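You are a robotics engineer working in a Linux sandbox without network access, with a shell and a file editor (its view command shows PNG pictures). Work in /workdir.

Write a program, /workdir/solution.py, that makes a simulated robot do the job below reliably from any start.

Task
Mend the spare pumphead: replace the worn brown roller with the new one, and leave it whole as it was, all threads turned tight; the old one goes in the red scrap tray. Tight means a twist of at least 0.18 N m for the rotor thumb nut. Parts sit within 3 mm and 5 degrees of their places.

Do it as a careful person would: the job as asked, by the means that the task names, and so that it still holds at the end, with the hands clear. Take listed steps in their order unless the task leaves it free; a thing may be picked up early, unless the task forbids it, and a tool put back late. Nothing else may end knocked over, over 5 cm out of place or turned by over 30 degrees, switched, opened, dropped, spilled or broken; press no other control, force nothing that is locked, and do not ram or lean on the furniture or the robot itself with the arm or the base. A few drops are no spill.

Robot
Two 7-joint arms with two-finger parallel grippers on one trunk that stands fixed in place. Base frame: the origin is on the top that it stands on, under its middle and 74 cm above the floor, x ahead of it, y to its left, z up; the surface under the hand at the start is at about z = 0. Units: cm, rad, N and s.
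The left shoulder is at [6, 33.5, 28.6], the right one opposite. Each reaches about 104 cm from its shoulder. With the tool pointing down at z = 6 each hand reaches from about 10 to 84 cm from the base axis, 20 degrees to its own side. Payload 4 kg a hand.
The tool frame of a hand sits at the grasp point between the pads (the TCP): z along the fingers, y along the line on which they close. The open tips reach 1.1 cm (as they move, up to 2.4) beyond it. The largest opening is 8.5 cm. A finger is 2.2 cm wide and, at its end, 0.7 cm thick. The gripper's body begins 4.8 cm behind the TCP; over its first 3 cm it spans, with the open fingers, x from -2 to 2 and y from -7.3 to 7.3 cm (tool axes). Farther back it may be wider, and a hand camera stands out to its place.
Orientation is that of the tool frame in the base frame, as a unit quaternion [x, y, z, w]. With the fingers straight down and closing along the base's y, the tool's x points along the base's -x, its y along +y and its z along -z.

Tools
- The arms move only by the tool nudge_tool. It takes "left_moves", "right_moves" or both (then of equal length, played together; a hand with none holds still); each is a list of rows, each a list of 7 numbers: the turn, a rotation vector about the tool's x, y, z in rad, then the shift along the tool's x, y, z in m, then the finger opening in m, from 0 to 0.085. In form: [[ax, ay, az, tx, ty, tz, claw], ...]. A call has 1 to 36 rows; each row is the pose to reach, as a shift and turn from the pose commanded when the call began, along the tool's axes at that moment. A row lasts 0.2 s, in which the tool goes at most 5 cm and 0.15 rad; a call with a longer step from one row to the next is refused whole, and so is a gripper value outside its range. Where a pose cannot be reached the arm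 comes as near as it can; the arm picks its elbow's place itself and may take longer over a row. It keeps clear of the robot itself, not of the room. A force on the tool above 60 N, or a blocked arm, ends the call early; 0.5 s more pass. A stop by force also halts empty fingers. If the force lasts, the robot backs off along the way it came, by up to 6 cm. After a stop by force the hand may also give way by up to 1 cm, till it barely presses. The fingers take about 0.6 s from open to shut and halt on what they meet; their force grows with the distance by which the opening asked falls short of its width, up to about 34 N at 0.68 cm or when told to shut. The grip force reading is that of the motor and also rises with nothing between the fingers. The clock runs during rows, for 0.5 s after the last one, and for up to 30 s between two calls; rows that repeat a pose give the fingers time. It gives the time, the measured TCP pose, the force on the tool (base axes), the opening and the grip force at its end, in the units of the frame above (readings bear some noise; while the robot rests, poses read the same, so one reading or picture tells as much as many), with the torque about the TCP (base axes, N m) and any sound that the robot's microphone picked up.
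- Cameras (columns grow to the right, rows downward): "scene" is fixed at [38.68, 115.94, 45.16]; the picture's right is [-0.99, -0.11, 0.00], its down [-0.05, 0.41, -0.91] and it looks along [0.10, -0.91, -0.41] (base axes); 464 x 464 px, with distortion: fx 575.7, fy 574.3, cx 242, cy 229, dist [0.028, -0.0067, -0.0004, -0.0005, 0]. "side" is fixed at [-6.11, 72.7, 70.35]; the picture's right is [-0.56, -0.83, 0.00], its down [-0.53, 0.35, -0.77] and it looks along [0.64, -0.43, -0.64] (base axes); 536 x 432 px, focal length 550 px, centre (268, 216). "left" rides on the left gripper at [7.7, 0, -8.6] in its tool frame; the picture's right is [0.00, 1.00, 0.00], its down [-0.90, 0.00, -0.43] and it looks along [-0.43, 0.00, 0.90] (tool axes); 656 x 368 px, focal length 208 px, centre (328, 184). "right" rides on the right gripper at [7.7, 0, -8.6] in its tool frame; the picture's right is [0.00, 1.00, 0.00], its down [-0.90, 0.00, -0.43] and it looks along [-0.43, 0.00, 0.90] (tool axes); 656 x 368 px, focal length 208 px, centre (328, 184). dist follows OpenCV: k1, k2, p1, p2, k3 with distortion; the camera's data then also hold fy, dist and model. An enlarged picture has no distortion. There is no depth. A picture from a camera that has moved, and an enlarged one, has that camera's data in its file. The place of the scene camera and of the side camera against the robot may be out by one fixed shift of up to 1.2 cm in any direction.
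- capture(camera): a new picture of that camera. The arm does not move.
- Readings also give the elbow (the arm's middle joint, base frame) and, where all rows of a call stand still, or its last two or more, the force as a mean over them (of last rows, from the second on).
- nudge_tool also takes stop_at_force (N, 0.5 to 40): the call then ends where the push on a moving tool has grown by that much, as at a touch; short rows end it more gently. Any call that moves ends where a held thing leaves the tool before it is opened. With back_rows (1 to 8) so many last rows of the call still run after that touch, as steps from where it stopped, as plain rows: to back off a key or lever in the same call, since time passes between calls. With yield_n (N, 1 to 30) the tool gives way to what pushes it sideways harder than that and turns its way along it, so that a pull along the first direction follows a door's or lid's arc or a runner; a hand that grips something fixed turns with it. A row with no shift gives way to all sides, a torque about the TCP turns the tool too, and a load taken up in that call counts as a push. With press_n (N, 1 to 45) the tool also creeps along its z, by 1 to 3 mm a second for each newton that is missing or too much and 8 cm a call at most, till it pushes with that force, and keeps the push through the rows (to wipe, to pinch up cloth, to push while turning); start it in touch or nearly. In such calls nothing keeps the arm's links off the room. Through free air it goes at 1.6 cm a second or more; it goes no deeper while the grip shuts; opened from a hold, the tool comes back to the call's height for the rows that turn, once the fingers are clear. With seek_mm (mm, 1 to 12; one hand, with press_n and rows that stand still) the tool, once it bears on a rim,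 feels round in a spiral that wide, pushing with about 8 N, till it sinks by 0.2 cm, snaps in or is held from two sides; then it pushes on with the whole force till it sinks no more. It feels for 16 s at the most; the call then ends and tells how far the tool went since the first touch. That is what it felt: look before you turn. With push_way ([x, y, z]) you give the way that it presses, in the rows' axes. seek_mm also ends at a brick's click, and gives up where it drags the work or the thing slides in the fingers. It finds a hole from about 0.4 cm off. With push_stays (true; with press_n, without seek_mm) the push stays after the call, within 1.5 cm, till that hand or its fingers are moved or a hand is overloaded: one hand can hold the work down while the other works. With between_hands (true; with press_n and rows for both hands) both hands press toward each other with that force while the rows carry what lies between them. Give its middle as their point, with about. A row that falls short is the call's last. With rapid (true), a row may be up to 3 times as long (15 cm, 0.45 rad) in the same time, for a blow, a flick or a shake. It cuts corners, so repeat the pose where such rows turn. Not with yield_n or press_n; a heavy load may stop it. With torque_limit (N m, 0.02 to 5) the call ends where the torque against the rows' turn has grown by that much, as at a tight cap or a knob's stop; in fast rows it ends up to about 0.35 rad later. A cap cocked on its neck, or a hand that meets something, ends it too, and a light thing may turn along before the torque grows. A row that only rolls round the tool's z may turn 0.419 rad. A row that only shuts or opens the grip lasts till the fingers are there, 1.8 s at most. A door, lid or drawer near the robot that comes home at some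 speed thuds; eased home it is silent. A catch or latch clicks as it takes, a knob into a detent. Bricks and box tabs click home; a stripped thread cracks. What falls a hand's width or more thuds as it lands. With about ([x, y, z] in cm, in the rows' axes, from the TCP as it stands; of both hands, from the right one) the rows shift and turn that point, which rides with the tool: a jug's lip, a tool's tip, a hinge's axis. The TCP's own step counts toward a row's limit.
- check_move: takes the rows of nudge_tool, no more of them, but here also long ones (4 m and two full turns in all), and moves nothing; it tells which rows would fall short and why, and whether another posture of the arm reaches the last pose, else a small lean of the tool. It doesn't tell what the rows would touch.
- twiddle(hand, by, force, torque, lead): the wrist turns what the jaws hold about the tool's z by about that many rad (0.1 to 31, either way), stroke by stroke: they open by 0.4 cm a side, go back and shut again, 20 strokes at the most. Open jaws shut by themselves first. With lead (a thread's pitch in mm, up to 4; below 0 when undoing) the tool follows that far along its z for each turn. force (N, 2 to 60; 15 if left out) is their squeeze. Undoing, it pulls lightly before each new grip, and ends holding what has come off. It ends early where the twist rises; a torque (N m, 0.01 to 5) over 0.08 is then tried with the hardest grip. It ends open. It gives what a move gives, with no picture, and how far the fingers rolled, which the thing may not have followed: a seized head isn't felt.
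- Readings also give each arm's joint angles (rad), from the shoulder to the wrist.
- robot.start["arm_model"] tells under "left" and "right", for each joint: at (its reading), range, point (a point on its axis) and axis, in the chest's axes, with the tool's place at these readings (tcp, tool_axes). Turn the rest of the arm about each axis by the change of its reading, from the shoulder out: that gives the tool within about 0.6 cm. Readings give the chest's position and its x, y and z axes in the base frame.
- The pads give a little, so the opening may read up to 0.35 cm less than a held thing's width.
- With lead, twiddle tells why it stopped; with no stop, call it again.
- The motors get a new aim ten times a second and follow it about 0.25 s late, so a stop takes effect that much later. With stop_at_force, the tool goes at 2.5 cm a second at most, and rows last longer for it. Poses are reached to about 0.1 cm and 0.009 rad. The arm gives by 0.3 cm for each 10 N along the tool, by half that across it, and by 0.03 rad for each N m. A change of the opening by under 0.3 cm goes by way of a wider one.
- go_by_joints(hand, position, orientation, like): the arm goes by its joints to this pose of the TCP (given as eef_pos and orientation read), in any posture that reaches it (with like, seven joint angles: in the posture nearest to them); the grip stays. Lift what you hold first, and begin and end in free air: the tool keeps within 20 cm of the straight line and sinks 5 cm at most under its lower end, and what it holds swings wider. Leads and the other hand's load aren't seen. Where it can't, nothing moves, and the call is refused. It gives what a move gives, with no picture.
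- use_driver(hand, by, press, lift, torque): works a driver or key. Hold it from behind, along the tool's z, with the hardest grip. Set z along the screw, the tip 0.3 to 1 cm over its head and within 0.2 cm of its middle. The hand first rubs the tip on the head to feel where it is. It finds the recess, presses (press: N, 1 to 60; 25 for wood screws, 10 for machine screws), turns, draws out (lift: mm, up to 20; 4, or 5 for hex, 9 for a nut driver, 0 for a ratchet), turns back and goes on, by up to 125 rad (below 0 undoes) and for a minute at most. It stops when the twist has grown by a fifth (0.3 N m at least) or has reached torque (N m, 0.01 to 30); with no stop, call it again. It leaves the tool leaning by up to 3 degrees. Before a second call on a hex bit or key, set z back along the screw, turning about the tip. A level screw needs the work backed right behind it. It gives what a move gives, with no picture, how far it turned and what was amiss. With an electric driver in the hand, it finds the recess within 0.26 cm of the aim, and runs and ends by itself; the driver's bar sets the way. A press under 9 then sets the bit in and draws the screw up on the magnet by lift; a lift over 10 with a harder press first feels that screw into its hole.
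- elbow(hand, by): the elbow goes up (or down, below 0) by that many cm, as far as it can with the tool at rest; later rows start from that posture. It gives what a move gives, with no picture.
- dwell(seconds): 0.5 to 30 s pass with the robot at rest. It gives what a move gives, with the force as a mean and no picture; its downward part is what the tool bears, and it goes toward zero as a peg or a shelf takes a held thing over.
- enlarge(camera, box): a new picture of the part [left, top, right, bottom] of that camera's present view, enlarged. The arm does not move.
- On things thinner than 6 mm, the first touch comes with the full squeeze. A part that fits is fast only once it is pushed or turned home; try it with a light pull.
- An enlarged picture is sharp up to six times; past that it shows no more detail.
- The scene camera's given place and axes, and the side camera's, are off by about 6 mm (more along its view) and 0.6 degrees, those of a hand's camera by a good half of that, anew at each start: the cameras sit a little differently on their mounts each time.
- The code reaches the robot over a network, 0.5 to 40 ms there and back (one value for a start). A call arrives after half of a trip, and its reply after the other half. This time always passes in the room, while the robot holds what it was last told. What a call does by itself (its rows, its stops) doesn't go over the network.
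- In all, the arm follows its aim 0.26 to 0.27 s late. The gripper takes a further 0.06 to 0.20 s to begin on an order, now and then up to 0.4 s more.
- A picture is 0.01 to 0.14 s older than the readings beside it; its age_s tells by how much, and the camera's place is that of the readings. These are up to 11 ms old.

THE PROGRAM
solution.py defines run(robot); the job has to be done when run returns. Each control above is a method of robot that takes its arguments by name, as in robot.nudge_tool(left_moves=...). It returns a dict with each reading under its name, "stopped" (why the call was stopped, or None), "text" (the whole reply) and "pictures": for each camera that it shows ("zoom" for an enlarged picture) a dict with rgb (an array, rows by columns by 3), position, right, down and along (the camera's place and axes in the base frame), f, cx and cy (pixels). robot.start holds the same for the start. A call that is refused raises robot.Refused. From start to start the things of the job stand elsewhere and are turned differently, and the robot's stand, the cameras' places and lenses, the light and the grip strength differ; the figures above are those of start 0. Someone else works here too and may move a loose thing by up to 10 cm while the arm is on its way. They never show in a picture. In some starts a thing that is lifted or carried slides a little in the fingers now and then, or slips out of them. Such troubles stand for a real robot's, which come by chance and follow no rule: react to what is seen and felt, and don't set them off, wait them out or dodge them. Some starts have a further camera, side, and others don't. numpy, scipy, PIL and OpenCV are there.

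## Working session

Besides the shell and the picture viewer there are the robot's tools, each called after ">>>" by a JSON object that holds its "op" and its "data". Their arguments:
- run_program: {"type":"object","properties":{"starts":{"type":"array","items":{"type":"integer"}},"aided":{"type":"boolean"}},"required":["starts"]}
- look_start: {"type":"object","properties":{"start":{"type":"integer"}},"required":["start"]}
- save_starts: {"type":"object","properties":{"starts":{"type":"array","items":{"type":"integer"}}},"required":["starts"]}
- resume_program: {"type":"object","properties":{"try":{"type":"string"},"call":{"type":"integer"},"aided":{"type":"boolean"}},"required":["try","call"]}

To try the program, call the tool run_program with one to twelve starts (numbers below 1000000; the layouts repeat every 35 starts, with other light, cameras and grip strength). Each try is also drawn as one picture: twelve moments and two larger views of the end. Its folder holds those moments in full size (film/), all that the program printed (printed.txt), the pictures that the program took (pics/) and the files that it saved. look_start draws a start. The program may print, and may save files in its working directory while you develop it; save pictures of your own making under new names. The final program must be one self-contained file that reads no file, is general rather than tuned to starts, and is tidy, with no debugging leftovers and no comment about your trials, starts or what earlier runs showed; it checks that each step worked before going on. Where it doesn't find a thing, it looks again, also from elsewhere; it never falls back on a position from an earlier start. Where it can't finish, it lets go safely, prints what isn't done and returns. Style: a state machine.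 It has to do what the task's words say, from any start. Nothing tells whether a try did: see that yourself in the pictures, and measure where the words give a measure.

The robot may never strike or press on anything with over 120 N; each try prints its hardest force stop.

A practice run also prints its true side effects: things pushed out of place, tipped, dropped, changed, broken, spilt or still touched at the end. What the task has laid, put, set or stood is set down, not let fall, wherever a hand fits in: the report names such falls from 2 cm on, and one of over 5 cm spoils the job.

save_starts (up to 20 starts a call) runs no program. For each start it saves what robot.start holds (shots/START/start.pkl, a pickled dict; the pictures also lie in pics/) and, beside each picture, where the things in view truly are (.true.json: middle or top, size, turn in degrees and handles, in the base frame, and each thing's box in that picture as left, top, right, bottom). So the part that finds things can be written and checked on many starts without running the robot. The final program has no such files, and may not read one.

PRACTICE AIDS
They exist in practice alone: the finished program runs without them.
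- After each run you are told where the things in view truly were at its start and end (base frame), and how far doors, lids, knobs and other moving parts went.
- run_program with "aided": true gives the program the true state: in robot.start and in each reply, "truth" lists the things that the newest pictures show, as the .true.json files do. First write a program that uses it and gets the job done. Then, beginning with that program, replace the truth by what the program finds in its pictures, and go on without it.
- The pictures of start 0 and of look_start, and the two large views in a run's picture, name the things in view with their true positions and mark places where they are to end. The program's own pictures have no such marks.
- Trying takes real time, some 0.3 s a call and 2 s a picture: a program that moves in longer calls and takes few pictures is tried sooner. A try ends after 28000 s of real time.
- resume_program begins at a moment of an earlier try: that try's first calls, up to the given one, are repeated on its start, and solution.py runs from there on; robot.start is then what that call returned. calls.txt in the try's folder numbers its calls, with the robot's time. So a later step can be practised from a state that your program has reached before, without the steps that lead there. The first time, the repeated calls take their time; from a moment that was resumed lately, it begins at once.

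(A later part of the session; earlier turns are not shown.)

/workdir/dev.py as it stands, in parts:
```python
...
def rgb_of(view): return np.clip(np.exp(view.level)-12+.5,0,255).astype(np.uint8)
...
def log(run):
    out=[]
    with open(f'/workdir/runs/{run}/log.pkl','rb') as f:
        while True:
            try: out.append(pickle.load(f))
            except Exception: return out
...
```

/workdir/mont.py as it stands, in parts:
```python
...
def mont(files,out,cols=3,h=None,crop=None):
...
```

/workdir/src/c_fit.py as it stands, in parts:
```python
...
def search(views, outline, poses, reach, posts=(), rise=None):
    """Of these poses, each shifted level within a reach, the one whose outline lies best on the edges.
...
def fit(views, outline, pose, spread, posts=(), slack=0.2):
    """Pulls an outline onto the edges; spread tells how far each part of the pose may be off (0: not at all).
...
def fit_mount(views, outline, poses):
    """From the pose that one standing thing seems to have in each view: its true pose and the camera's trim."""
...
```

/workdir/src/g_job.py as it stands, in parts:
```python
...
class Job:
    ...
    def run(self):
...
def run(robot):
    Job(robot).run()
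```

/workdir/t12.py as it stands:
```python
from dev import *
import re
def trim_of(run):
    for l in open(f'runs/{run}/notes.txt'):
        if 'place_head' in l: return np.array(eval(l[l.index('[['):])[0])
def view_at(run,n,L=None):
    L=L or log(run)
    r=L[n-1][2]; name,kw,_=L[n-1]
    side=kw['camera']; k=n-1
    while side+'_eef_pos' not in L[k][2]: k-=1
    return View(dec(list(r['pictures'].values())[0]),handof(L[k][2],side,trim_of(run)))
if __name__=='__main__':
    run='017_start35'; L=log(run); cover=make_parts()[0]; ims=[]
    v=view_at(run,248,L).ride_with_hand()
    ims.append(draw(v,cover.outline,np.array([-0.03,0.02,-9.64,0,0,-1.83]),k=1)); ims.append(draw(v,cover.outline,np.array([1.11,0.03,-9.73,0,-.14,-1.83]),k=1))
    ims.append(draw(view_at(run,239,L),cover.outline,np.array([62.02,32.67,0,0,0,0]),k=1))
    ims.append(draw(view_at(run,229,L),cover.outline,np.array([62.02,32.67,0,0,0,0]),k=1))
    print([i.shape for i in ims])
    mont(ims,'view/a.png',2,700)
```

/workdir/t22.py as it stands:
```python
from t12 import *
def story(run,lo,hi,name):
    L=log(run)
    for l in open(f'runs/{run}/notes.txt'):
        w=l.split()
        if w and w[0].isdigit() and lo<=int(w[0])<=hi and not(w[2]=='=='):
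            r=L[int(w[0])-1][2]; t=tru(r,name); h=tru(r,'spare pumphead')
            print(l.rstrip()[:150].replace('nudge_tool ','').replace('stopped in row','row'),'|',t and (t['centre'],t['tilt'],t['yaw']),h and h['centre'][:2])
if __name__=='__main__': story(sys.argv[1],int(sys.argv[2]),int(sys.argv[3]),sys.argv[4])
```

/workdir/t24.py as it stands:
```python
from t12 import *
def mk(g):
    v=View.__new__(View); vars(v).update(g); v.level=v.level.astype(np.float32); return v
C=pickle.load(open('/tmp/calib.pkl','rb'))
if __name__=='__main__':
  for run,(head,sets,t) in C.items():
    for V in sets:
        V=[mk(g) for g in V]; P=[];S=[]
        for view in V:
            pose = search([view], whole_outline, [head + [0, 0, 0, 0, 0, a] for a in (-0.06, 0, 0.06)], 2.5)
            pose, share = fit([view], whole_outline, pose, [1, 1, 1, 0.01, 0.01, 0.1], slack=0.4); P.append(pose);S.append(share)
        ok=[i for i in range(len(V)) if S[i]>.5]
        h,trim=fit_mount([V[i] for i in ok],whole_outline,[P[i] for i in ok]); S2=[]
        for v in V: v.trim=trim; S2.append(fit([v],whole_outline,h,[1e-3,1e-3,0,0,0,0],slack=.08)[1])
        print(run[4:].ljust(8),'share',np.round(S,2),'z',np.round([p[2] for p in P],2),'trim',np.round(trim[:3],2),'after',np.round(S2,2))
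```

```bash
cd /workdir; cat > t25.py <<'E'
from t24 import *
cv2.setNumThreads(1)
from multiprocessing import Pool
def sight(view, head):
    starts = [head + [0, 0, z, 0, 0, a] for z in (-1.2, -0.6, 0, 0.6, 1.2) for a in (-0.06, 0, 0.06)]
    return fit([view], whole_outline, search([view], whole_outline, starts, 2.5), [1, 1, 1, 0.01, 0.01, 0.1], slack=0.4)
def one(item):
  run,(head,sets,t)=item; out=[]
  for V in sets:
    t0=time.process_time()
    V=[mk(g) for g in V]; R=[sight(v,head) for v in V]; S=[r[1] for r in R]; P=[r[0] for r in R]
    ok=[i for i in range(len(V)) if S[i]>.5]
    h,trim=fit_mount([V[i] for i in ok],whole_outline,[P[i] for i in ok]); S2=[]
    for v in V: v.trim=trim; S2.append(fit([v],whole_outline,h,[1e-3,1e-3,0,0,0,0],slack=.08)[1])
    R3=[fit([v],whole_outline,h,[1,1,1,.01,.01,.1],slack=.3) for v in V]
    h3,trim3=fit_mount(V,whole_outline,[r[0] for r in R3]); S3=[]
    for v in V: v.trim=trim3; S3.append(fit([v],whole_outline,h3,[1e-3,1e-3,0,0,0,0],slack=.08)[1])
    out.append(' '.join(map(str,(run[4:].ljust(8),'sh',np.round(S,2),'z',np.round([p[2] for p in P],1),'trim',np.round(trim[:3],2),'aft',np.round(S2,2),'2nd d',np.round(h3-h,2)[:2],np.round(trim3[:3]-trim[:3],2),round(min(S3),2),'err',np.round(h[:2]-t['centre'][:2],2),round(time.process_time()-t0)))))
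  return '\n'.join(out)
if __name__=='__main__':
    with Pool(2) as p:
        for l in p.imap(one,C.items()): print(l,flush=True)
E
timeout 560 python t25.py
```

```text
start25  sh [0.81 0.88 0.88 0.83 0.85] z [-0.6 -0.5 -0.4 -0.4 -0.4] trim [ 0.16 -0.31 -0.66] aft [0.88 0.92 0.87 0.85 0.85] 2nd d [-0. -0.] [-0. -0. -0.] 0.85 err [ 0.01 -0.02] 5
start26  sh [0.88 0.81 0.86 0.87 0.81] z [0.3 0.3 0.3 0.3 0.3] trim [ 0.1  -0.22  0.21] aft [0.87 0.78 0.86 0.79 0.72] 2nd d [ 0. -0.] [ 0.02 -0.03  0.01] 0.73 err [ 0.01 -0.11] 5
start27  sh [0.84 0.79 0.81 0.8  0.72] z [-0.5 -0.6 -0.6 -0.5 -0.5] trim [ 0.33 -0.02 -0.64] aft [0.9  0.79 0.81 0.82 0.75] 2nd d [0. 0.] [ 0.01  0.   -0.  ] 0.74 err [-0.08  0.05] 4
start28  sh [0.86 0.87 0.81 0.8  0.75] z [-0.3 -0.3 -0.2 -0.2 -0.1] trim [-0.01  0.32 -0.13] aft [0.86 0.85 0.9  0.72 0.73] 2nd d [-0.01  0.  ] [ 0.01 -0.02 -0.04] 0.73 err [-0.1  -0.04] 4
start29  sh [0.87 0.81 0.81 0.84 0.84] z [0.3 0.3 0.3 0.4 0.3] trim [-0.11  0.15  0.37] aft [0.9  0.78 0.81 0.81 0.77] 2nd d [-0. -0.] [-0.  0.  0.] 0.76 err [-0.08 -0.03] 4
start30  sh [0.87 0.84 0.88 0.89 0.77] z [-1.  -0.9 -1.  -0.9 -0.9] trim [-0.4  -0.28 -1.16] aft [0.94 0.83 0.88 0.87 0.74] 2nd d [-0. -0.] [0.02 0.01 0.01] 0.76 err [-0.14 -0.11] 4
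start31  sh [0.88 0.82 0.88 0.87 0.81] z [-0.7 -0.8 -0.8 -0.8 -0.7] trim [-0.06  0.3  -0.77] aft [0.92 0.83 0.86 0.85 0.75] 2nd d [-0. -0.] [0.   0.01 0.  ] 0.75 err [-0.04 -0.03] 5
start32  sh [0.8  0.82 0.86 0.87 0.76] z [-0.1  0.1  0.1  0.1  0.1] trim [-0.12 -0.09  0.07] aft [0.85 0.87 0.82 0.8  0.75] 2nd d [ 0. -0.] [-0.01 -0.   -0.01] 0.75 err [ 0.08 -0.01] 4
start33  sh [0.9  0.84 0.88 0.88 0.78] z [-0.   0.1  0.1  0.   0.1] trim [-0.17 -0.02  0.01] aft [0.89 0.81 0.88 0.83 0.73] 2nd d [-0. -0.] [0.   0.01 0.  ] 0.73 err [-0.06 -0.23] 5
start34  sh [0.9  0.84 0.87 0.86 0.72] z [-0.  -0.1 -0.1 -0.1 -0. ] trim [ 0.02 -0.14 -0.16] aft [0.91 0.79 0.89 0.78 0.69] 2nd d [-0.  0.] [0.   0.01 0.  ] 0.7 err [ 0.09 -0.09] 4
start6   sh [0.76 0.86 0.84 0.82 0.76] z [-0.  -0.   0.1 -0.1 -0. ] trim [ 0.12 -0.08 -0.09] aft [0.77 0.88 0.88 0.84 0.68] 2nd d [ 0. -0.] [-0.02  0.05 -0.01] 0.74 err [-0.01  0.01] 4
start9   sh [0.91 0.83 0.83 0.87 0.84] z [-0.3 -0.1 -0.1 -0.1 -0.1] trim [-0.02 -0.42 -0.33] aft [0.81 0.81 0.8  0.84 0.79] 2nd d [ 0. -0.] [-0.01 -0.    0.  ] 0.81 err [-0.08 -0.19] 5
start35  sh [0.84 0.85 0.87 0.84 0.78] z [-0.3 -0.4 -0.2 -0.4 -0.4] trim [ 0.03  0.1  -0.36] aft [0.85 0.86 0.82 0.85 0.8 ] 2nd d [-0. -0.] [ 0.01  0.01 -0.  ] 0.81 err [0.02 0.  ] 5
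start36  sh [0.9  0.9  0.88 0.88 0.87] z [-0.2 -0.2 -0.1 -0.2 -0.2] trim [ 0.11  0.18 -0.11] aft [0.88 0.92 0.92 0.92 0.83] 2nd d [-0.  0.] [-0.01 -0.   -0.  ] 0.83 err [ 0.01 -0.05] 5
start37  sh [0.76 0.85 0.85 0.85 0.87] z [0.2 0.1 0.2 0.2 0.1] trim [-0.15 -0.03  0.12] aft [0.69 0.84 0.82 0.8  0.73] 2nd d [0. 0.] [-0.01  0.01  0.  ] 0.69 err [ 0.04 -0.01] 5
start38  sh [0.89 0.84 0.84 0.87 0.82] z [0.1 0.2 0.3 0.2 0.2] trim [0.15 0.11 0.23] aft [0.89 0.82 0.85 0.88 0.77] 2nd d [-0.  0.] [0.01 0.   0.  ] 0.79 err [ 0.08 -0.07] 4
start40  sh [0.83 0.81 0.85 0.87 0.76] z [-0.2 -0.2 -0.2 -0.2 -0.1] trim [-0.11 -0.07 -0.25] aft [0.79 0.83 0.88 0.81 0.8 ] 2nd d [-0.01  0.  ] [-0.02 -0.02 -0.04] 0.82 err [ 0.07 -0.13] 4
start42  sh [0.79 0.82 0.83 0.83 0.76] z [-0.5 -0.6 -0.5 -0.6 -0.6] trim [ 0.02 -0.24 -0.8 ] aft [0.88 0.83 0.77 0.78 0.75] 2nd d [-0.01 -0.  ] [-0.03  0.04 -0.01] 0.74 err [0.03 0.11] 4
start43  sh [0.85 0.86 0.91 0.82 0.83] z [-0.2  0.   0.   0.   0.1] trim [ 0.29  0.01 -0.09] aft [0.9  0.82 0.9  0.86 0.82] 2nd d [-0.  0.] [-0.01  0.01  0.  ] 0.82 err [ 0.09 -0.01] 4
start45  sh [0.83 0.81 0.84 0.83 0.81] z [-0.3 -0.2 -0.1 -0.2 -0.3] trim [-0.24  0.06 -0.28] aft [0.85 0.78 0.79 0.83 0.84] 2nd d [ 0.01 -0.  ] [0.02 0.03 0.05] 0.72 err [ 0.07 -0.04] 4
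start46  sh [0.9  0.9  0.89 0.93 0.81] z [0.3 0.2 0.2 0.3 0.3] trim [-0.06 -0.03  0.23] aft [0.87 0.83 0.93 0.9  0.86] 2nd d [-0. -0.] [ 0.02 -0.   -0.01] 0.83 err [ 0.01 -0.11] 5
start47  sh [0.87 0.86 0.89 0.88 0.76] z [0.2 0.2 0.2 0.2 0.2] trim [-0.41  0.01  0.2 ] aft [0.91 0.85 0.85 0.85 0.76] 2nd d [-0.  0.] [0.   0.01 0.01] 0.76 err [ 0.17 -0.08] 5
start48  sh [0.87 0.82 0.89 0.92 0.8 ] z [-0.3 -0.3 -0.3 -0.3 -0.3] trim [ 0.32  0.07 -0.32] aft [0.9  0.84 0.91 0.89 0.79] 2nd d [0. 0.] [-0.01 -0.   -0.01] 0.78 err [ 0.02 -0.11] 4
start58  sh [0.82 0.87 0.87 0.85 0.91] z [-0.3 -0.2 -0.2 -0.4 -0.3] trim [ 0.18 -0.32 -0.51] aft [0.79 0.93 0.89 0.87 0.91] 2nd d [0.01 0.  ] [-0.    0.01  0.  ] 0.79 err [ 0.02 -0.09] 4
start39  sh [0.88 0.79 0.82 0.73 0.85] z [-0.1 -0.1 -0.1  0.  -0.1] trim [-0.18  0.15  0.01] aft [0.9  0.79 0.86 0.8  0.72] 2nd d [-0.  0.] [-0.01  0.01 -0.  ] 0.72 err [0.12 0.09] 4
start41  sh [0.86 0.86 0.86 0.83 0.83] z [-0.3 -0.2 -0.2 -0.2 -0.2] trim [0.29 0.76 0.06] aft [0.78 0.87 0.85 0.79 0.82] 2nd d [ 0.01 -0.  ] [-0.    0.01 -0.01] 0.8 err [-0.05 -0.05] 5
start44  sh [0.82 0.83 0.82 0.84 0.78] z [0.7 0.7 0.9 0.8 0.7] trim [-0.07 -0.37  0.62] aft [0.84 0.83 0.84 0.84 0.73] 2nd d [ 0.01 -0.  ] [0.03 0.02 0.06] 0.77 err [-0.03 -0.2 ] 5
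start49  sh [0.83 0.84 0.87 0.9  0.82] z [0.3 0.3 0.3 0.3 0.3] trim [-0.19  0.13  0.36] aft [0.85 0.83 0.89 0.8  0.8 ] 2nd d [ 0. -0.] [-0.  0.  0.] 0.78 err [ 0.06 -0.08] 4
start50  sh [0.83 0.87 0.86 0.9  0.84] z [1.  1.1 1.2 1.1 1.2] trim [ 0.06 -0.24  1.14] aft [0.86 0.88 0.84 0.9  0.77] 2nd d [ 0.   -0.01] [-0.01  0.    0.02] 0.78 err [-0.03 -0.18] 4
start50  sh [0.83 0.91 0.86 0.88 0.85] z [1.  1.1 1.2 1.2 1.2] trim [ 0.08 -0.26  1.14] aft [0.88 0.86 0.9  0.84 0.82] 2nd d [ 0.   -0.01] [-0.01  0.    0.03] 0.81 err [-0.04 -0.18] 4
start51  sh [0.89 0.8  0.87 0.85 0.78] z [0.2 0.2 0.3 0.2 0.3] trim [-0.25 -0.39  0.07] aft [0.85 0.84 0.88 0.91 0.78] 2nd d [-0. -0.] [-0.01 -0.    0.01] 0.78 err [0.02 0.11] 5
start52  sh [0.83 0.84 0.92 0.83 0.84] z [ 0.   0.   0.2  0.  -0. ] trim [0.32 0.09 0.04] aft [0.85 0.85 0.92 0.81 0.76] 2nd d [-0.01 -0.  ] [-0.04  0.    0.02] 0.76 err [0.03 0.05] 4
start53  sh [0.91 0.84 0.87 0.8  0.8 ] z [ 0.1  0.1  0.1 -0.  -0. ] trim [-0.14  0.03 -0.01] aft [0.87 0.8  0.79 0.85 0.78] 2nd d [-0. -0.] [0.   0.01 0.01] 0.78 err [ 0.01 -0.07] 4
start54  sh [0.92 0.89 0.87 0.87 0.91] z [0.1 0.1 0.1 0.1 0.2] trim [-0.26  0.32  0.31] aft [0.91 0.9  0.91 0.89 0.84] 2nd d [ 0. -0.] [-0. -0.  0.] 0.84 err [-0.01 -0.05] 4
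start56  sh [0.87 0.77 0.8  0.83 0.79] z [-0.4 -0.4 -0.5 -0.4 -0.4] trim [-0.07  0.22 -0.4 ] aft [0.92 0.84 0.78 0.74 0.79] 2nd d [0.01 0.01] [-0.03 -0.   -0.04] 0.76 err [-0.12  0.06] 4
start57  sh [0.9  0.87 0.85 0.9  0.92] z [-0.3 -0.2 -0.1 -0.1 -0.1] trim [ 0.02  0.31 -0.1 ] aft [0.93 0.89 0.84 0.83 0.82] 2nd d [-0. -0.] [0.   0.01 0.01] 0.82 err [ 0.14 -0.02] 4
start59  sh [0.83 0.8  0.86 0.88 0.84] z [ 0.   0.   0.  -0.1  0. ] trim [ 0.2  -0.07 -0.1 ] aft [0.84 0.81 0.88 0.88 0.83] 2nd d [-0.01  0.  ] [-0.    0.01 -0.  ] 0.81 err [ 0.18 -0.  ] 4
```

```bash
cd /workdir; python - <<'E'
import glob,numpy as np
D=[]
for f in glob.glob('runs/01[67]*/notes.txt'):
    first=True
    for l in open(f):
        w=l.split()
        if w[2]=='head' and '[' in l:
            v=np.array(l[l.index('[')+1:l.index(']')].split(),float)
            if abs(v[0])<3: D.append(v)
D=np.array(D); d=np.hypot(D[:,0],D[:,1]); print(len(D),np.percentile(d,[50,75,90,95,99,100]),np.percentile(abs(D[:,5]),[50,90,99,100]))
E
grep -n '!!\|drill at\|DRILL' runs/018_start49/notes.txt | cut -c1-170 | head -40
```

```text
251 [0.06708204 0.09219544 0.12041595 0.1412417  0.17676397 0.29410882] [0.   0.01 0.01 0.02]
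35:  62  260.0    drill at 2.27
36:  63  263.5   nudge_tool {} [40.0, -11.05, 12.2] F [0.1, -0.5, -0.3] w 0.00 j7 2.54   DRILL: the held thing left the tool
37:  63  263.5 !! Trouble('the right hand did not get to its place (DRILL: the held thing left the tool)')
50:  80  281.1    drill at 3.93
51:  81  284.6   nudge_tool {} [40.57, -15.62, 8.04] F [-0.1, 0.2, 0.3] w 0.00 j7 1.27   DRILL: the held thing left the tool
52:  81  284.6 !! Trouble('the right hand did not get to its place (DRILL: the held thing left the tool)')
78: 130  375.0    drill at 9.10
79: 131  379.3   nudge_tool {} [35.94, -22.0, 5.26] F [0.4, 0.7, -0.6] w 0.00 j7 1.83   DRILL: the held thing left the tool
80: 131  379.3 !! Trouble('the right hand did not get to its place (DRILL: the held thing left the tool)')
106: 169  454.9 !! Trouble('the disc is not in the fingers')
186: 284  647.8    drill at 1.63
187: 285  652.0   nudge_tool {} [37.88, -7.65, 12.39] F [-0.1, -0.2, 0.1] w 0.00 j7 -0.38   DRILL: the held thing left the tool
188: 285  652.0 !! Trouble('the right hand did not get to its place (DRILL: the held thing left the tool)')
286: 408  830.5 !! Trouble('the thumb nut is not in the fingers')
310: 429  852.1 !! Trouble('the fingers met something over the thumb nut')
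349: 476  915.8 !! Trouble('the thumb nut is not in the fingers')
```

```bash
cd /workdir; grep -n '!!\|drill at\|DRILL' runs/018_start52/notes.txt | cut -c1-170 | head -30; echo; grep -n '!!\|drill at\|DRILL' runs/018_start39/notes.txt | cut -c1-170 | head -30
```

```text
101: 159  385.5    drill at 2.40
102: 160  390.4   nudge_tool {} [43.43, -33.66, 11.7] F [0.4, -0.1, 0.0] w 0.02 j7 0.35   DRILL: the held thing left the tool
103: 160  390.4 !! Trouble('the right hand did not get to its place (DRILL: the held thing left the tool)')
182: 269  554.4    drill at 7.75
183: 270  559.4   nudge_tool {} [48.4, -31.99, 11.53] F [-0.3, 0.1, 0.0] w 0.01 j7 0.76  thud, thud DRILL: the held thing left the tool
184: 270  559.4 !! Trouble('the right hand did not get to its place (DRILL: the held thing left the tool)')
202: 288  578.6 !! Trouble('the thumb nut is not in the fingers')
216: 305  598.9 !! Trouble('the thumb nut is not in the fingers')
227: 320  619.4 !! Trouble('the thumb nut is not in the fingers')
252: 341  644.5 !! Trouble('the hand finds no way to the place of the thumb nut')
307: 392  766.5 !! Trouble('the thumb nut is not in the fingers')

157: 244  644.4    drill at 6.96
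158: 245  648.7   nudge_tool {} [40.54, -42.36, 20.32] F [-0.2, -0.7, 0.4] w 0.00 j7 -0.98   DRILL: the held thing left the tool
159: 245  648.7 !! Trouble('the right hand did not get to its place (DRILL: the held thing left the tool)')
204: 305  746.4 !! Trouble('the cover is nowhere to be seen')
246: 364  851.9 !! Trouble('the cover is nowhere to be seen')
290: 423  949.5 !! Trouble('the cover is nowhere to be seen')
```

```bash
cd /workdir; python t22.py 018_start52 268 400 'rotor thumb nut' | cut -c1-230 | grep -v 'head \[' | head -70
```

```text
 269  554.4    choose right [ 43.07 -33.32  10.66   5.13   0.  ] polar [37.09  2.  ] of 3 | ([58.6, -28.4, 1.8], 2, 152.0) [43.0, -33.5]
 269  554.4    drill at 7.75 | ([58.6, -28.4, 1.8], 2, 152.0) [43.0, -33.5]
 270  559.4   {} [48.4, -31.99, 11.53] F [-0.3, 0.1, 0.0] w 0.01 j7 0.76  thud, thud DRILL: the held thing left the tool | ([92.6, 20.6, -72.7], 90, -116.0) [43.0, -33.5]
 270  559.4 !! Trouble('the right hand did not get to its place (DRILL: the held thing left the tool)') | ([92.6, 20.6, -72.7], 90, -116.0) [43.0, -33.5]
 276  563.8    judge thumb nut [ 50.75 -38.84  -0.     0.     0.    -0.59] 0.28 | ([103.6, 43.6, -72.7], 90, 65.0) [43.0, -33.5]
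 276  563.8    judge thumb nut [ 50.74 -39.11   1.7    3.14   0.    -0.59] 0.23 | ([103.6, 43.6, -72.7], 90, 65.0) [43.0, -33.5]
 276  563.8    judge thumb nut [ 52.23 -41.5    1.26  -0.79  -1.36  -0.59] 0.55 | ([103.6, 43.6, -72.7], 90, 65.0) [43.0, -33.5]
 277  563.8    judge thumb nut [ 48.05 -45.02  -0.     0.     0.    -0.59] 0.25 | ([103.6, 43.6, -72.7], 90, 65.0) [43.0, -33.5]
 277  563.8    judge thumb nut [ 48.61 -44.04   1.7    3.14   0.    -0.59] 0.19 | ([103.6, 43.6, -72.7], 90, 65.0) [43.0, -33.5]
 277  563.8    judge thumb nut [ 50.95 -44.37   1.22  -0.42  -1.54  -0.59] 0.51 | ([103.6, 43.6, -72.7], 90, 65.0) [43.0, -33.5]
 278  563.8    judge thumb nut [ 56.39 -64.91  -0.     0.     0.    -0.59] 0.35 | ([103.6, 43.6, -72.7], 90, 65.0) [43.0, -33.5]
 278  563.8    judge thumb nut [ 56.49 -66.03   1.7    3.14   0.    -0.59] 0.44 | ([103.6, 43.6, -72.7], 90, 65.0) [43.0, -33.5]
 278  563.8    judge thumb nut [ 56.82 -64.76   1.26   0.12  -1.55  -0.59] 0.84 | ([103.6, 43.6, -72.7], 90, 65.0) [43.0, -33.5]
 279  563.8    choose right [ 54.78 -64.92   2.7    3.22   0.78] polar [58.31  0.66] of 144 | ([103.6, 43.6, -72.7], 90, 65.0) [43.0, -33.5]
 281  571.5   elbow {'by': 15} [54.66, -65.0, 15.87] F [0.5, -0.7, 0.3] w 4.15 j7 2.04 | ([103.6, 43.6, -72.7], 90, 65.0) [43.0, -33.5]
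 282  571.5    judge thumb nut [ 58.4  -65.98   1.24   0.13  -1.56  -0.59] 0.05 | ([103.6, 43.6, -72.7], 90, 65.0) [43.0, -33.5]
 285  574.3    judge thumb nut [ 57.62 -65.85   1.24   0.11  -1.55  -0.59] 0.10 | ([103.6, 43.6, -72.7], 90, 65.0) [43.0, -33.5]
 288  578.6 !! Trouble('the thumb nut is not in the fingers') | ([103.6, 43.6, -72.7], 90, 65.0) [43.0, -33.5]
 294  587.6    judge thumb nut [ 42.34 -81.21   0.     0.     0.    -0.59] 0.11 | ([103.6, 43.6, -72.7], 90, 65.0) [43.0, -33.5]
 294  587.6    judge thumb nut [ 41.97 -81.53   1.7    3.14   0.    -0.59] 0.39 | ([103.6, 43.6, -72.7], 90, 65.0) [43.0, -33.5]
 294  587.6    judge thumb nut [ 42.8  -82.9    1.25  -1.36  -0.79  -0.59] 0.00 | ([103.6, 43.6, -72.7], 90, 65.0) [43.0, -33.5]
 295  587.6    judge thumb nut [ 48.33 -75.45   0.     0.     0.    -0.59] 0.16 | ([103.6, 43.6, -72.7], 90, 65.0) [43.0, -33.5]
 295  587.6    judge thumb nut [ 48.08 -75.57   1.7    3.14   0.    -0.59] 0.18 | ([103.6, 43.6, -72.7], 90, 65.0) [43.0, -33.5]
 295  587.6    judge thumb nut [ 49.5  -73.63   1.25   1.15   1.1   -0.59] 0.80 | ([103.6, 43.6, -72.7], 90, 65.0) [43.0, -33.5]
 296  587.6    choose right [ 50.49 -74.67   2.68   2.33  -0.2 ] polar [60.96 -0.05] of 144 | ([103.6, 43.6, -72.7], 90, 65.0) [43.0, -33.5]
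 298  591.0    judge thumb nut [ 49.09 -73.95   1.28   1.2    1.13  -0.59] 0.18 | ([103.6, 43.6, -72.7], 90, 65.0) [43.0, -33.5]
 302  594.6    judge thumb nut [ 48.55 -74.6    1.28   1.17   1.18  -0.59] 0.26 | ([103.6, 43.6, -72.7], 90, 65.0) [43.0, -33.5]
 305  598.9 !! Trouble('the thumb nut is not in the fingers') | ([103.6, 43.6, -72.7], 90, 65.0) [43.0, -33.5]
 311  607.0    judge thumb nut [ 71.4  -18.18  -0.     0.     0.    -0.59] 0.23 | ([103.6, 43.6, -72.7], 90, 65.0) [43.0, -33.5]
 311  607.0    judge thumb nut [ 71.59 -17.61   1.7    3.14   0.    -0.59] 0.27 | ([103.6, 43.6, -72.7], 90, 65.0) [43.0, -33.5]
 311  607.0    judge thumb nut [ 69.69 -17.14   1.26   0.39   1.52  -0.59] 0.80 | ([103.6, 43.6, -72.7], 90, 65.0) [43.0, -33.5]
 312  607.0    choose right [ 70.85 -17.44   2.52   2.89   0.  ] polar [66.72 -0.49] of 144 | ([103.6, 43.6, -72.7], 90, 65.0) [43.0, -33.5]
 314  612.3    judge thumb nut [ 71.12 -18.6    1.25   0.4    1.52  -0.59] 0.08 | ([103.6, 43.6, -72.7], 90, 65.0) [43.0, -33.5]
 317  615.1    judge thumb nut [ 68.75 -18.     1.25   0.39   1.51  -0.59] 0.13 | ([103.6, 43.6, -72.7], 90, 65.0) [43.0, -33.5]
 320  619.4 !! Trouble('the thumb nut is not in the fingers') | ([103.6, 43.6, -72.7], 90, 65.0) [43.0, -33.5]
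 326  627.5    judge thumb nut [ 71.31 -54.04  -0.     0.     0.    -0.59] 0.12 | ([103.6, 43.6, -72.7], 90, 65.0) [43.0, -33.5]
 326  627.5    judge thumb nut [ 72.79 -52.54   1.7    3.14   0.    -0.59] 0.28 | ([103.6, 43.6, -72.7], 90, 65.0) [43.0, -33.5]
 326  627.5    judge thumb nut [ 71.97 -53.     1.26   1.38  -0.77  -0.59] 0.26 | ([103.6, 43.6, -72.7], 90, 65.0) [43.0, -33.5]
 327  627.5    judge thumb nut [ 52.54 -40.47   0.     0.     0.    -0.59] 0.07 | ([103.6, 43.6, -72.7], 90, 65.0) [43.0, -33.5]
 327  627.5    judge thumb nut [ 52.56 -39.56   1.7    3.14   0.    -0.59] 0.23 | ([103.6, 43.6, -72.7], 90, 65.0) [43.0, -33.5]
 327  627.5    judge thumb nut [ 50.9  -37.95   1.25   1.14   1.04  -0.59] 0.50 | ([103.6, 43.6, -72.7], 90, 65.0) [43.0, -33.5]
 328  627.5    judge thumb nut [53.18 -0.44 -0.    0.    0.   -0.59] 0.27 | ([103.6, 43.6, -72.7], 90, 65.0) [43.0, -33.5]
 328  627.5    judge thumb nut [53.51 -0.62  1.7   3.14  0.   -0.59] 0.19 | ([103.6, 43.6, -72.7], 90, 65.0) [43.0, -33.5]
 328  627.5    judge thumb nut [53.63 -2.85  1.26 -1.08  1.11 -0.59] 0.62 | ([103.6, 43.6, -72.7], 90, 65.0) [43.0, -33.5]
 332  633.1    judge thumb nut [ 73.37 -50.79   0.     0.     0.    -0.59] 0.08 | ([103.6, 43.6, -72.7], 90, 65.0) [43.0, -33.5]
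 332  633.1    judge thumb nut [ 73.87 -51.29   1.7    3.14   0.    -0.59] 0.34 | ([103.6, 43.6, -72.7], 90, 65.0) [43.0, -33.5]
 332  633.1    judge thumb nut [ 72.38 -49.74   1.24   1.27   0.76  -0.59] 0.07 | ([103.6, 43.6, -72.7], 90, 65.0) [43.0, -33.5]
 333  633.1    judge thumb nut [ 84.08 -31.07  -0.     0.     0.    -0.59] 0.23 | ([103.6, 43.6, -72.7], 90, 65.0) [43.0, -33.5]
 333  633.1    judge thumb nut [ 84.08 -31.09   1.7    3.14   0.    -0.59] 0.18 | ([103.6, 43.6, -72.7], 90, 65.0) [43.0, -33.5]
 333  633.1    judge thumb nut [ 83.76 -30.12   1.23   1.08  -1.05  -0.59] 0.44 | ([103.6, 43.6, -72.7], 90, 65.0) [43.0, -33.5]
 334  633.1    judge thumb nut [ 38.43 -30.62   0.     0.     0.    -0.59] 0.29 | ([103.6, 43.6, -72.7], 90, 65.0) [43.0, -33.5]
 334  633.1    judge thumb nut [ 38.46 -30.51   1.7    3.14   0.    -0.59] 0.00 | ([103.6, 43.6, -72.7], 90, 65.0) [43.0, -33.5]
 334  633.1    judge thumb nut [ 39.09 -30.73   1.25  -1.27  -0.87  -0.59] 0.75 | ([103.6, 43.6, -72.7], 90, 65.0) [43.0, -33.5]
 341  644.5    comb thumb nut None mid None true [103.6, 43.6, -72.7] tilt 90 cpu 35.54 | ([103.6, 43.6, -72.7], 90, 65.0) [43.0, -33.5]
 341  644.5 !! Trouble('the hand finds no way to the place of the thumb nut') | ([103.6, 43.6, -72.7], 90, 65.0) [43.0, -33.5]
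 346  676.7    judge thumb nut [-4.84 16.6  -0.    0.    0.   -0.59] 0.13 | ([103.6, 43.6, -72.7], 90, 65.0) [43.0, -33.5]
 346  676.7    judge thumb nut [-5.78 17.79  1.7   3.14  0.   -0.59] 0.15 | ([103.6, 43.6, -72.7], 90, 65.0) [43.0, -33.5]
 346  676.7    judge thumb nut [-4.55 15.47  1.22 -0.89  1.29 -0.59] 0.49 | ([103.6, 43.6, -72.7], 90, 65.0) [43.0, -33.5]
 347  676.7    judge thumb nut [ 50.29 -39.17  -0.     0.     0.    -0.59] 0.29 | ([103.6, 43.6, -72.7], 90, 65.0) [43.0, -33.5]
 347  676.7    judge thumb nut [ 50.61 -39.18   1.7    3.14   0.    -0.59] 0.27 | ([103.6, 43.6, -72.7], 90, 65.0) [43.0, -33.5]
 347  676.7    judge thumb nut [ 52.43 -41.47   1.22  -0.46  -1.57  -0.59] 0.41 | ([103.6, 43.6, -72.7], 90, 65.0) [43.0, -33.5]
 348  676.7    judge thumb nut [ 47.37 -45.68   0.     0.     0.    -0.59] 0.27 | ([103.6, 43.6, -72.7], 90, 65.0) [43.0, -33.5]
 348  676.7    judge thumb nut [ 47.39 -45.62   1.7    3.14   0.    -0.59] 0.23 | ([103.6, 43.6, -72.7], 90, 65.0) [43.0, -33.5]
 348  676.7    judge thumb nut [ 50.54 -45.76   1.22  -0.49  -1.58  -0.59] 0.47 | ([103.6, 43.6, -72.7], 90, 65.0) [43.0, -33.5]
 353  685.1    judge thumb nut [ 50.15 -38.63   0.     0.     0.    -0.59] 0.28 | ([103.6, 43.6, -72.7], 90, 65.0) [43.0, -33.5]
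 353  685.1    judge thumb nut [ 50.5  -38.95   1.7    3.14   0.    -0.59] 0.28 | ([103.6, 43.6, -72.7], 90, 65.0) [43.0, -33.5]
 353  685.1    judge thumb nut [ 48.97 -38.16   1.23   0.78   1.33  -0.59] 0.36 | ([103.6, 43.6, -72.7], 90, 65.0) [43.0, -33.5]
 354  685.1    judge thumb nut [ 47.52 -44.94   0.     0.     0.    -0.59] 0.18 | ([103.6, 43.6, -72.7], 90, 65.0) [43.0, -33.5]
 354  685.1    judge thumb nut [ 48.38 -43.63   1.7    3.14   0.    -0.59] 0.23 | ([103.6, 43.6, -72.7], 90, 65.0) [43.0, -33.5]
 354  685.1    judge thumb nut [ 50.48 -45.24   1.26  -0.76  -1.38  -0.59] 0.35 | ([103.6, 43.6, -72.7], 90, 65.0) [43.0, -33.5]
```

```bash
cd /workdir; python t22.py 018_start49 284 520 'rotor thumb nut' | cut -c1-200 | grep -v 'head \[' | awk '!/judge/ || $NF>0 ' | tail -n +1 | sed -n '1,200p' | grep -v 'judge.*\] 0\.[0-4]' | tail -70; tail -5 runs/018_start49/notes.txt; cat runs/018_start49/printed.txt | tail
```

```text
 284  647.8    choose right [37.85 -7.68  9.22  3.38  0.  ] polar [40.7  -0.44] of 24 | ([48.9, -30.2, 0.9], 180, -13.0) [37.8, -7.6]
 284  647.8    drill at 1.63 | ([48.9, -30.2, 0.9], 180, -13.0) [37.8, -7.6]
 285  652.0   {} [37.88, -7.65, 12.39] F [-0.1, -0.2, 0.1] w 0.00 j7 -0.38   DRILL: the held thing left the tool | ([48.9, -30.2, 0.9], 180, -13.0) [37.8, -7.6]
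 285  652.0 !! Trouble('the right hand did not get to its place (DRILL: the held thing left the tool)') | ([48.9, -30.2, 0.9], 180, -13.0) [37.8, -7.6]
 304  676.5    comb collar [39.43 -9.41  6.43  0.04 -0.01  0.76] mid [39.42 -9.44  7.03] true [39.3, -9.4, 7.1] tilt 2 cpu 18.98 | ([48.9, -30.2, 0.9], 180, -13.0) [37.8, -7.6]
 305  676.5    choose right [39.42 -9.44  9.13  5.21  0.  ] polar [40.91  1.46] of 228 | ([48.9, -30.2, 0.9], 180, -13.0) [37.8, -7.6]
 312  705.2    choose right [37.81 -7.58  9.37  5.21 -0.03] polar [40.73  1.4 ] of 24 | ([48.9, -30.2, 0.9], 180, -13.0) [37.8, -7.6]
 315  706.5    hold [ 0.   -0.02 -2.76  0.    0.03  1.83] w 2.15 | ([48.9, -30.2, 0.9], 180, -13.0) [37.8, -7.6]
 319  713.0   {'stop_at_force': 3} [37.87, -7.61, 10.22] F [0.1, 0.5, 0.2] w 2.15 j7 1.10   row 15 (right hand): touch | ([48.9, -30.2, 0.9], 180, -13.0) [37.8, -7.6]
 320  716.9   {'press_n': 8, 'seek_mm': 3} [37.75, -7.62, 9.22] F [1.3, -1.3, 0.6] w 2.15 j7 1.08   row 4 (right hand): it sank  | ([48.9, -30.2, 0.9], 180, -13.0) [37.8, -7.6]
 323  720.5    seated True | ([48.9, -30.2, 0.9], 180, -13.0) [37.8, -7.6]
 324  720.5    choose right [ 48.63 -29.73   2.7    3.83   0.  ] polar [42.77  0.61] of 248 | ([48.9, -30.2, 0.9], 180, -13.0) [37.8, -7.6]
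 333  727.8    choose right [ 48.74 -30.34   2.68   3.67   0.2 ] polar [42.83  0.46] of 246 | ([48.9, -30.2, 0.9], 180, -13.0) [37.8, -7.6]
 343  739.1    choose right [ 43.38 -21.14   0.91   5.76  -0.78] polar [39.23  2.31] of 24 | ([48.9, -30.2, 1.9], 180, -14.0) [37.8, -7.6]
 345  744.9   elbow {'by': 15} [43.42, -21.15, 5.97] F [-0.2, -0.7, -0.2] w 2.51 j7 -0.02 | ([44.7, -21.9, 4.8], 124, 90.0) [37.8, -7.6]
 347  748.9   {'stop_at_force': 3} [43.43, -21.1, 2.7] F [-0.1, -0.8, 0.1] w 2.51 j7 -0.19   row 9 (right hand): touch | ([44.6, -21.8, 1.5], 124, 90.0) [37.8, -7.6]
 351  752.7    choose right [ 45.02 -23.05   2.7    4.19   0.78] polar [40.28  0.8 ] of 270 | ([45.4, -22.3, 0.9], 180, 106.0) [37.8, -7.6]
 353  759.4   elbow {'by': 15} [44.96, -23.11, 16.0] F [-0.5, 0.8, 0.6] w 4.11 j7 2.54 | ([45.4, -22.3, 0.9], 180, 106.0) [37.8, -7.6]
 361  767.3    choose right [ 43.13 -20.99   1.05   5.76  -0.78] polar [39.03  2.3 ] of 24 | ([45.5, -22.3, 1.9], 180, 106.0) [37.8, -7.6]
 363  773.8   elbow {'by': 15} [43.13, -21.02, 5.53] F [-0.5, 0.0, -0.6] w 2.52 j7 3.03 | ([44.7, -21.9, 4.6], 91, -120.0) [37.8, -7.6]
 365  777.5   {'stop_at_force': 3} [43.14, -21.03, 2.48] F [0.6, -0.2, 0.6] w 2.52 j7 2.85   row 8 (right hand): touch | ([44.7, -21.9, 1.5], 91, -120.0) [37.8, -7.6]
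 369  781.1    choose right [ 45.23 -22.23   2.68   5.76   0.2 ] polar [40.7   2.35] of 124 | ([44.7, -21.9, 1.3], 90, -120.0) [37.8, -7.6]
 378  792.5    choose right [ 43.61 -21.27   2.3    5.76  -0.78] polar [39.4   2.31] of 24 | ([44.7, -21.9, 2.3], 90, -120.0) [37.8, -7.6]
 380  797.9   elbow {'by': 15} [43.6, -21.21, 5.76] F [0.1, -0.6, 0.2] w 2.50 j7 3.04 | ([44.2, -21.6, 4.3], 34, -81.0) [37.8, -7.6]
 382  801.9   {'stop_at_force': 3} [43.57, -21.21, 2.55] F [-0.4, -0.5, 0.7] w 2.50 j7 2.85   row 9 (right hand): touch | ([44.2, -21.6, 1.1], 34, -81.0) [37.8, -7.6]
 388  811.5   elbow {'by': 15} [43.91, -21.37, 25.0] F [-1.2, -0.4, -0.5] w 8.52 j7 2.11 | ([44.4, -21.4, 1.1], 42, -87.0) [37.8, -7.6]
 398  814.2    choose right [ 37.19 -52.     2.7    3.04  -0.78] polar [36.52  0.44] of 144 | ([44.4, -21.4, 1.1], 42, -87.0) [37.8, -7.6]
 400  822.4   elbow {'by': 15} [37.24, -52.03, 15.98] F [-0.2, 0.6, -0.2] w 4.15 j7 0.70 | ([44.4, -21.4, 1.1], 42, -87.0) [37.8, -7.6]
 408  830.5 !! Trouble('the thumb nut is not in the fingers') | ([44.4, -21.4, 1.1], 42, -87.0) [37.8, -7.6]
 422  843.4    choose right [ 35.64 -40.44   3.1    4.49   0.78] polar [30.56  1.6 ] of 144 | ([44.4, -21.4, 1.1], 42, -87.0) [37.8, -7.6]
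 429  852.1   {'stop_at_force': 6} [36.21, -40.6, 4.94] F [0.5, -0.2, -0.2] w 4.10 j7 2.88   row 5 (right hand): touch | ([44.4, -21.4, 1.1], 42, -87.0) [37.8, -7.6]
 429  852.1 !! Trouble('the fingers met something over the thumb nut') | ([44.4, -21.4, 1.1], 42, -87.0) [37.8, -7.6]
 444  868.3    choose right [ 44.85 -21.3    2.68   3.67  -0.2 ] polar [40.58  0.23] of 122 | ([44.4, -21.4, 1.1], 42, -87.0) [37.8, -7.6]
 453  881.1    choose right [ 35.85 -21.73   2.11   2.1    0.78] polar [31.91 -1.41] of 24 | ([44.5, -21.4, 2.1], 44, -88.0) [37.8, -7.6]
 455  888.3   elbow {'by': 15} [35.98, -21.74, 5.8] F [-0.2, -0.4, -0.2] w 2.71 j7 -2.85 | ([36.7, -22.7, 4.6], 36, -151.0) [37.8, -7.6]
 457  892.3   {'stop_at_force': 3} [35.93, -21.72, 2.46] F [-0.6, 0.4, -0.6] w 2.71 j7 -2.77   row 10 (right hand): touch | ([36.6, -22.6, 1.2], 36, -151.0) [37.8, -7.6]
 467  898.9    choose right [37.11  7.15  2.76  6.35 -0.6 ] polar [50.81  2.3 ] of 132 | ([36.6, -22.6, 1.1], 43, -150.0) [37.8, -7.6]
 476  915.8 !! Trouble('the thumb nut is not in the fingers') | ([36.6, -22.6, 1.1], 43, -150.0) [37.8, -7.6]
 483  924.7    choose right [ 36.82 -21.99   2.76   1.03   0.6 ] polar [32.74 -2.45] of 138 | ([36.6, -22.6, 1.1], 43, -150.0) [37.8, -7.6]
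 486  936.2   elbow {'by': 15} [36.85, -21.97, 15.98] F [-0.3, 0.2, -0.4] w 4.16 j7 -2.67 | ([36.6, -22.6, 1.1], 43, -150.0) [37.8, -7.6]
 495  944.6    choose right [ 43.4  -20.34   2.25   5.74  -0.78] polar [39.5   2.27] of 24 | ([36.6, -22.7, 2.1], 45, -148.0) [37.8, -7.6]
 499  957.5   {'stop_at_force': 3} [43.35, -20.39, 2.48] F [-0.5, 0.4, 1.1] w 2.70 j7 0.04   row 8 (right hand): touch | ([44.5, -21.3, 1.6], 102, 4.0) [37.8, -7.6]
 502  961.1    judge thumb nut [ 44.47 -21.57   0.     0.     0.     3.05] 0.48
 502  961.1    judge thumb nut [ 45.45 -22.21   1.7    3.14   0.     3.05] 0.43
 502  961.1    judge thumb nut [ 44.72 -22.51   1.26  -1.4   -0.62   3.05] 0.81
 502  961.1 == found thumb nut right [ 44.23 -21.42   1.25] tilt 87.95 true [44.3, -21.6, 1.3] tilt 90
 502  961.1 == give_up thumb nut right
new roller: mounted
disc: mounted
bring: the right hand did not get to its place (DRILL: the held thing left the tool)
collar: mounted
reach_loose: the thumb nut is not in the fingers
reach_loose: the fingers met something over the thumb nut
reach_loose: the thumb nut is not in the fingers
Not done: the thumb nut is not mounted.
Not done: the cover is not mounted.
real 1400 cpu 192
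```

```bash
cd /workdir; cat > t26.py <<'E'
from t12 import *
# t26.py run n n n ... : show the pictures of these calls
run=sys.argv[1]; L=log(run); ims=[]
for n in sys.argv[2:]:
    v=view_at(run,int(n),L); im=rgb_of(v).copy(); cv2.putText(im,n,(4,26),0,0.9,(255,255,0),2); ims.append(im)
mont(ims,'view/a.png',3,330)
E
python t26.py 018_start52 275 278 282 295 298 311
```

```text
(no output)
```

View /workdir/view/a.png

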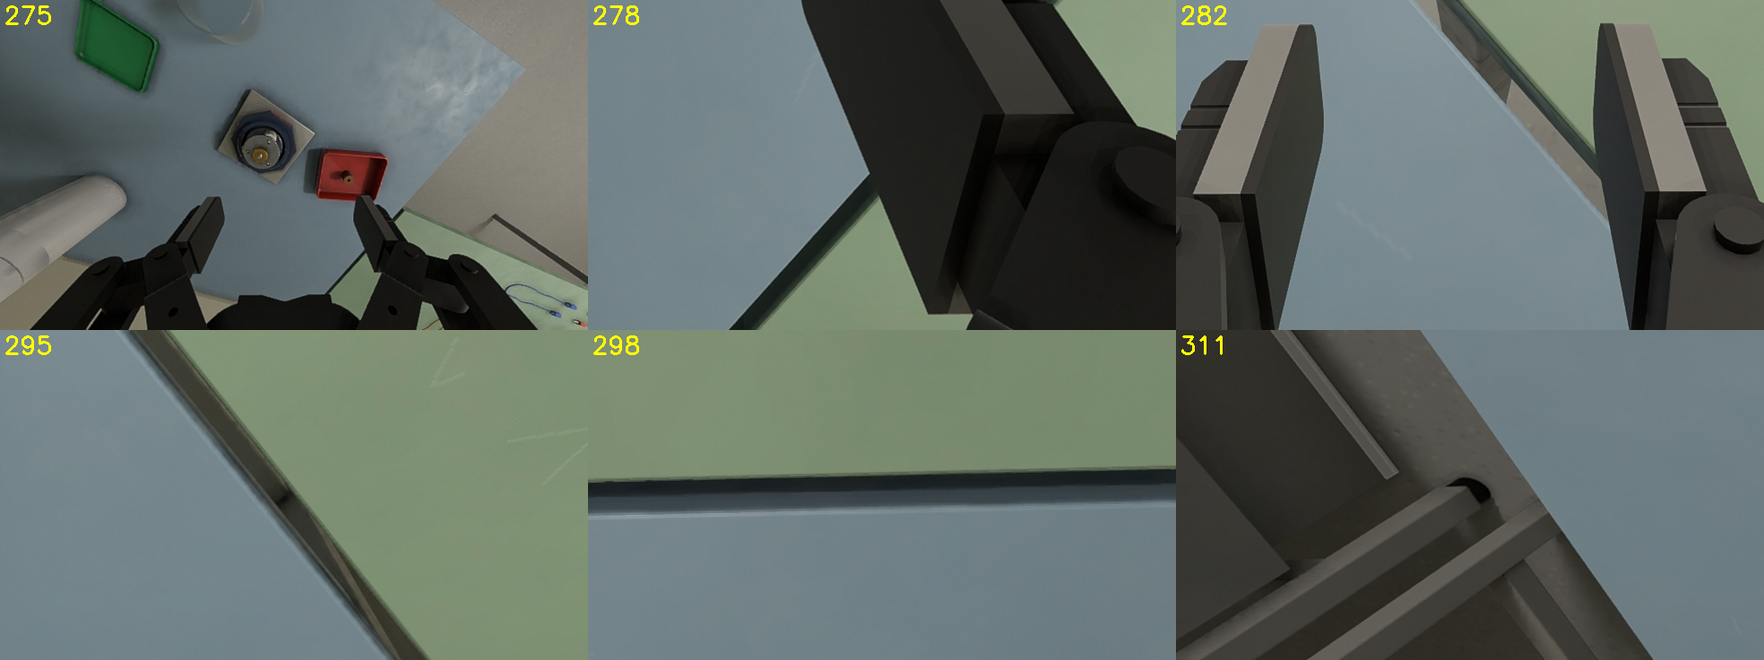

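```bash
cd /workdir; awk '$1>=384 && $1<=484' runs/018_start49/notes.txt | grep 'judge\|== found\|comb' | awk '/judge/ && $NF<0.55 {next} {print}' | cut -c1-150
```

```text
 397  814.2    judge thumb nut [ 35.16 -51.79   1.24   0.16   1.55  -0.09] 0.88
 397  814.2 == found thumb nut right [ 36.35 -51.91   1.24] tilt 89.33 true [44.4, -21.4, 1.1] tilt 42
 414  839.2    judge thumb nut [ 44.59 -22.76   1.22  -1.54   0.02  -0.09] 0.60
 421  843.4    judge thumb nut [ 36.08 -38.45   1.3    1.62  -0.36  -0.09] 0.69
 421  843.4 == found thumb nut right [ 35.82 -39.61   1.3 ] tilt 95.00 true [44.4, -21.4, 1.1] tilt 42
 426  848.8    judge thumb nut [ 36.67 -38.52   1.4    1.65  -0.37  -0.09] 0.78
 443  868.3    judge thumb nut [ 43.61 -22.02   1.23  -0.86   1.48  -0.09] 0.74
 443  868.3 == found thumb nut right [ 44.64 -21.42   1.22] tilt 97.76 true [44.4, -21.4, 1.1] tilt 42
 460  895.9    judge thumb nut [ 36.01 -22.69  -0.     0.     0.    -1.66] 0.59
 460  895.9    judge thumb nut [ 36.   -22.72   1.7    3.14   0.    -1.66] 0.61
 460  895.9    judge thumb nut [ 35.99 -23.04   1.24  -1.52   0.34  -1.66] 0.55
 466  898.9    judge thumb nut [38.98  7.29  1.26  0.11 -1.57 -1.66] 0.90
 466  898.9 == found thumb nut right [37.78  7.2   1.26] tilt 90.38 true [36.6, -22.6, 1.1] tilt 43
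 482  924.7    judge thumb nut [ 35.86 -23.59   1.25  -1.23   0.74  -1.66] 0.79
 482  924.7 == found thumb nut right [ 36.47 -22.57   1.25] tilt 82.21 true [36.6, -22.6, 1.1] tilt 43
```

```bash
cd /workdir; python t26.py 018_start49 389 397 421 426 466 482 443 460 414
```

```text
(no output)
```

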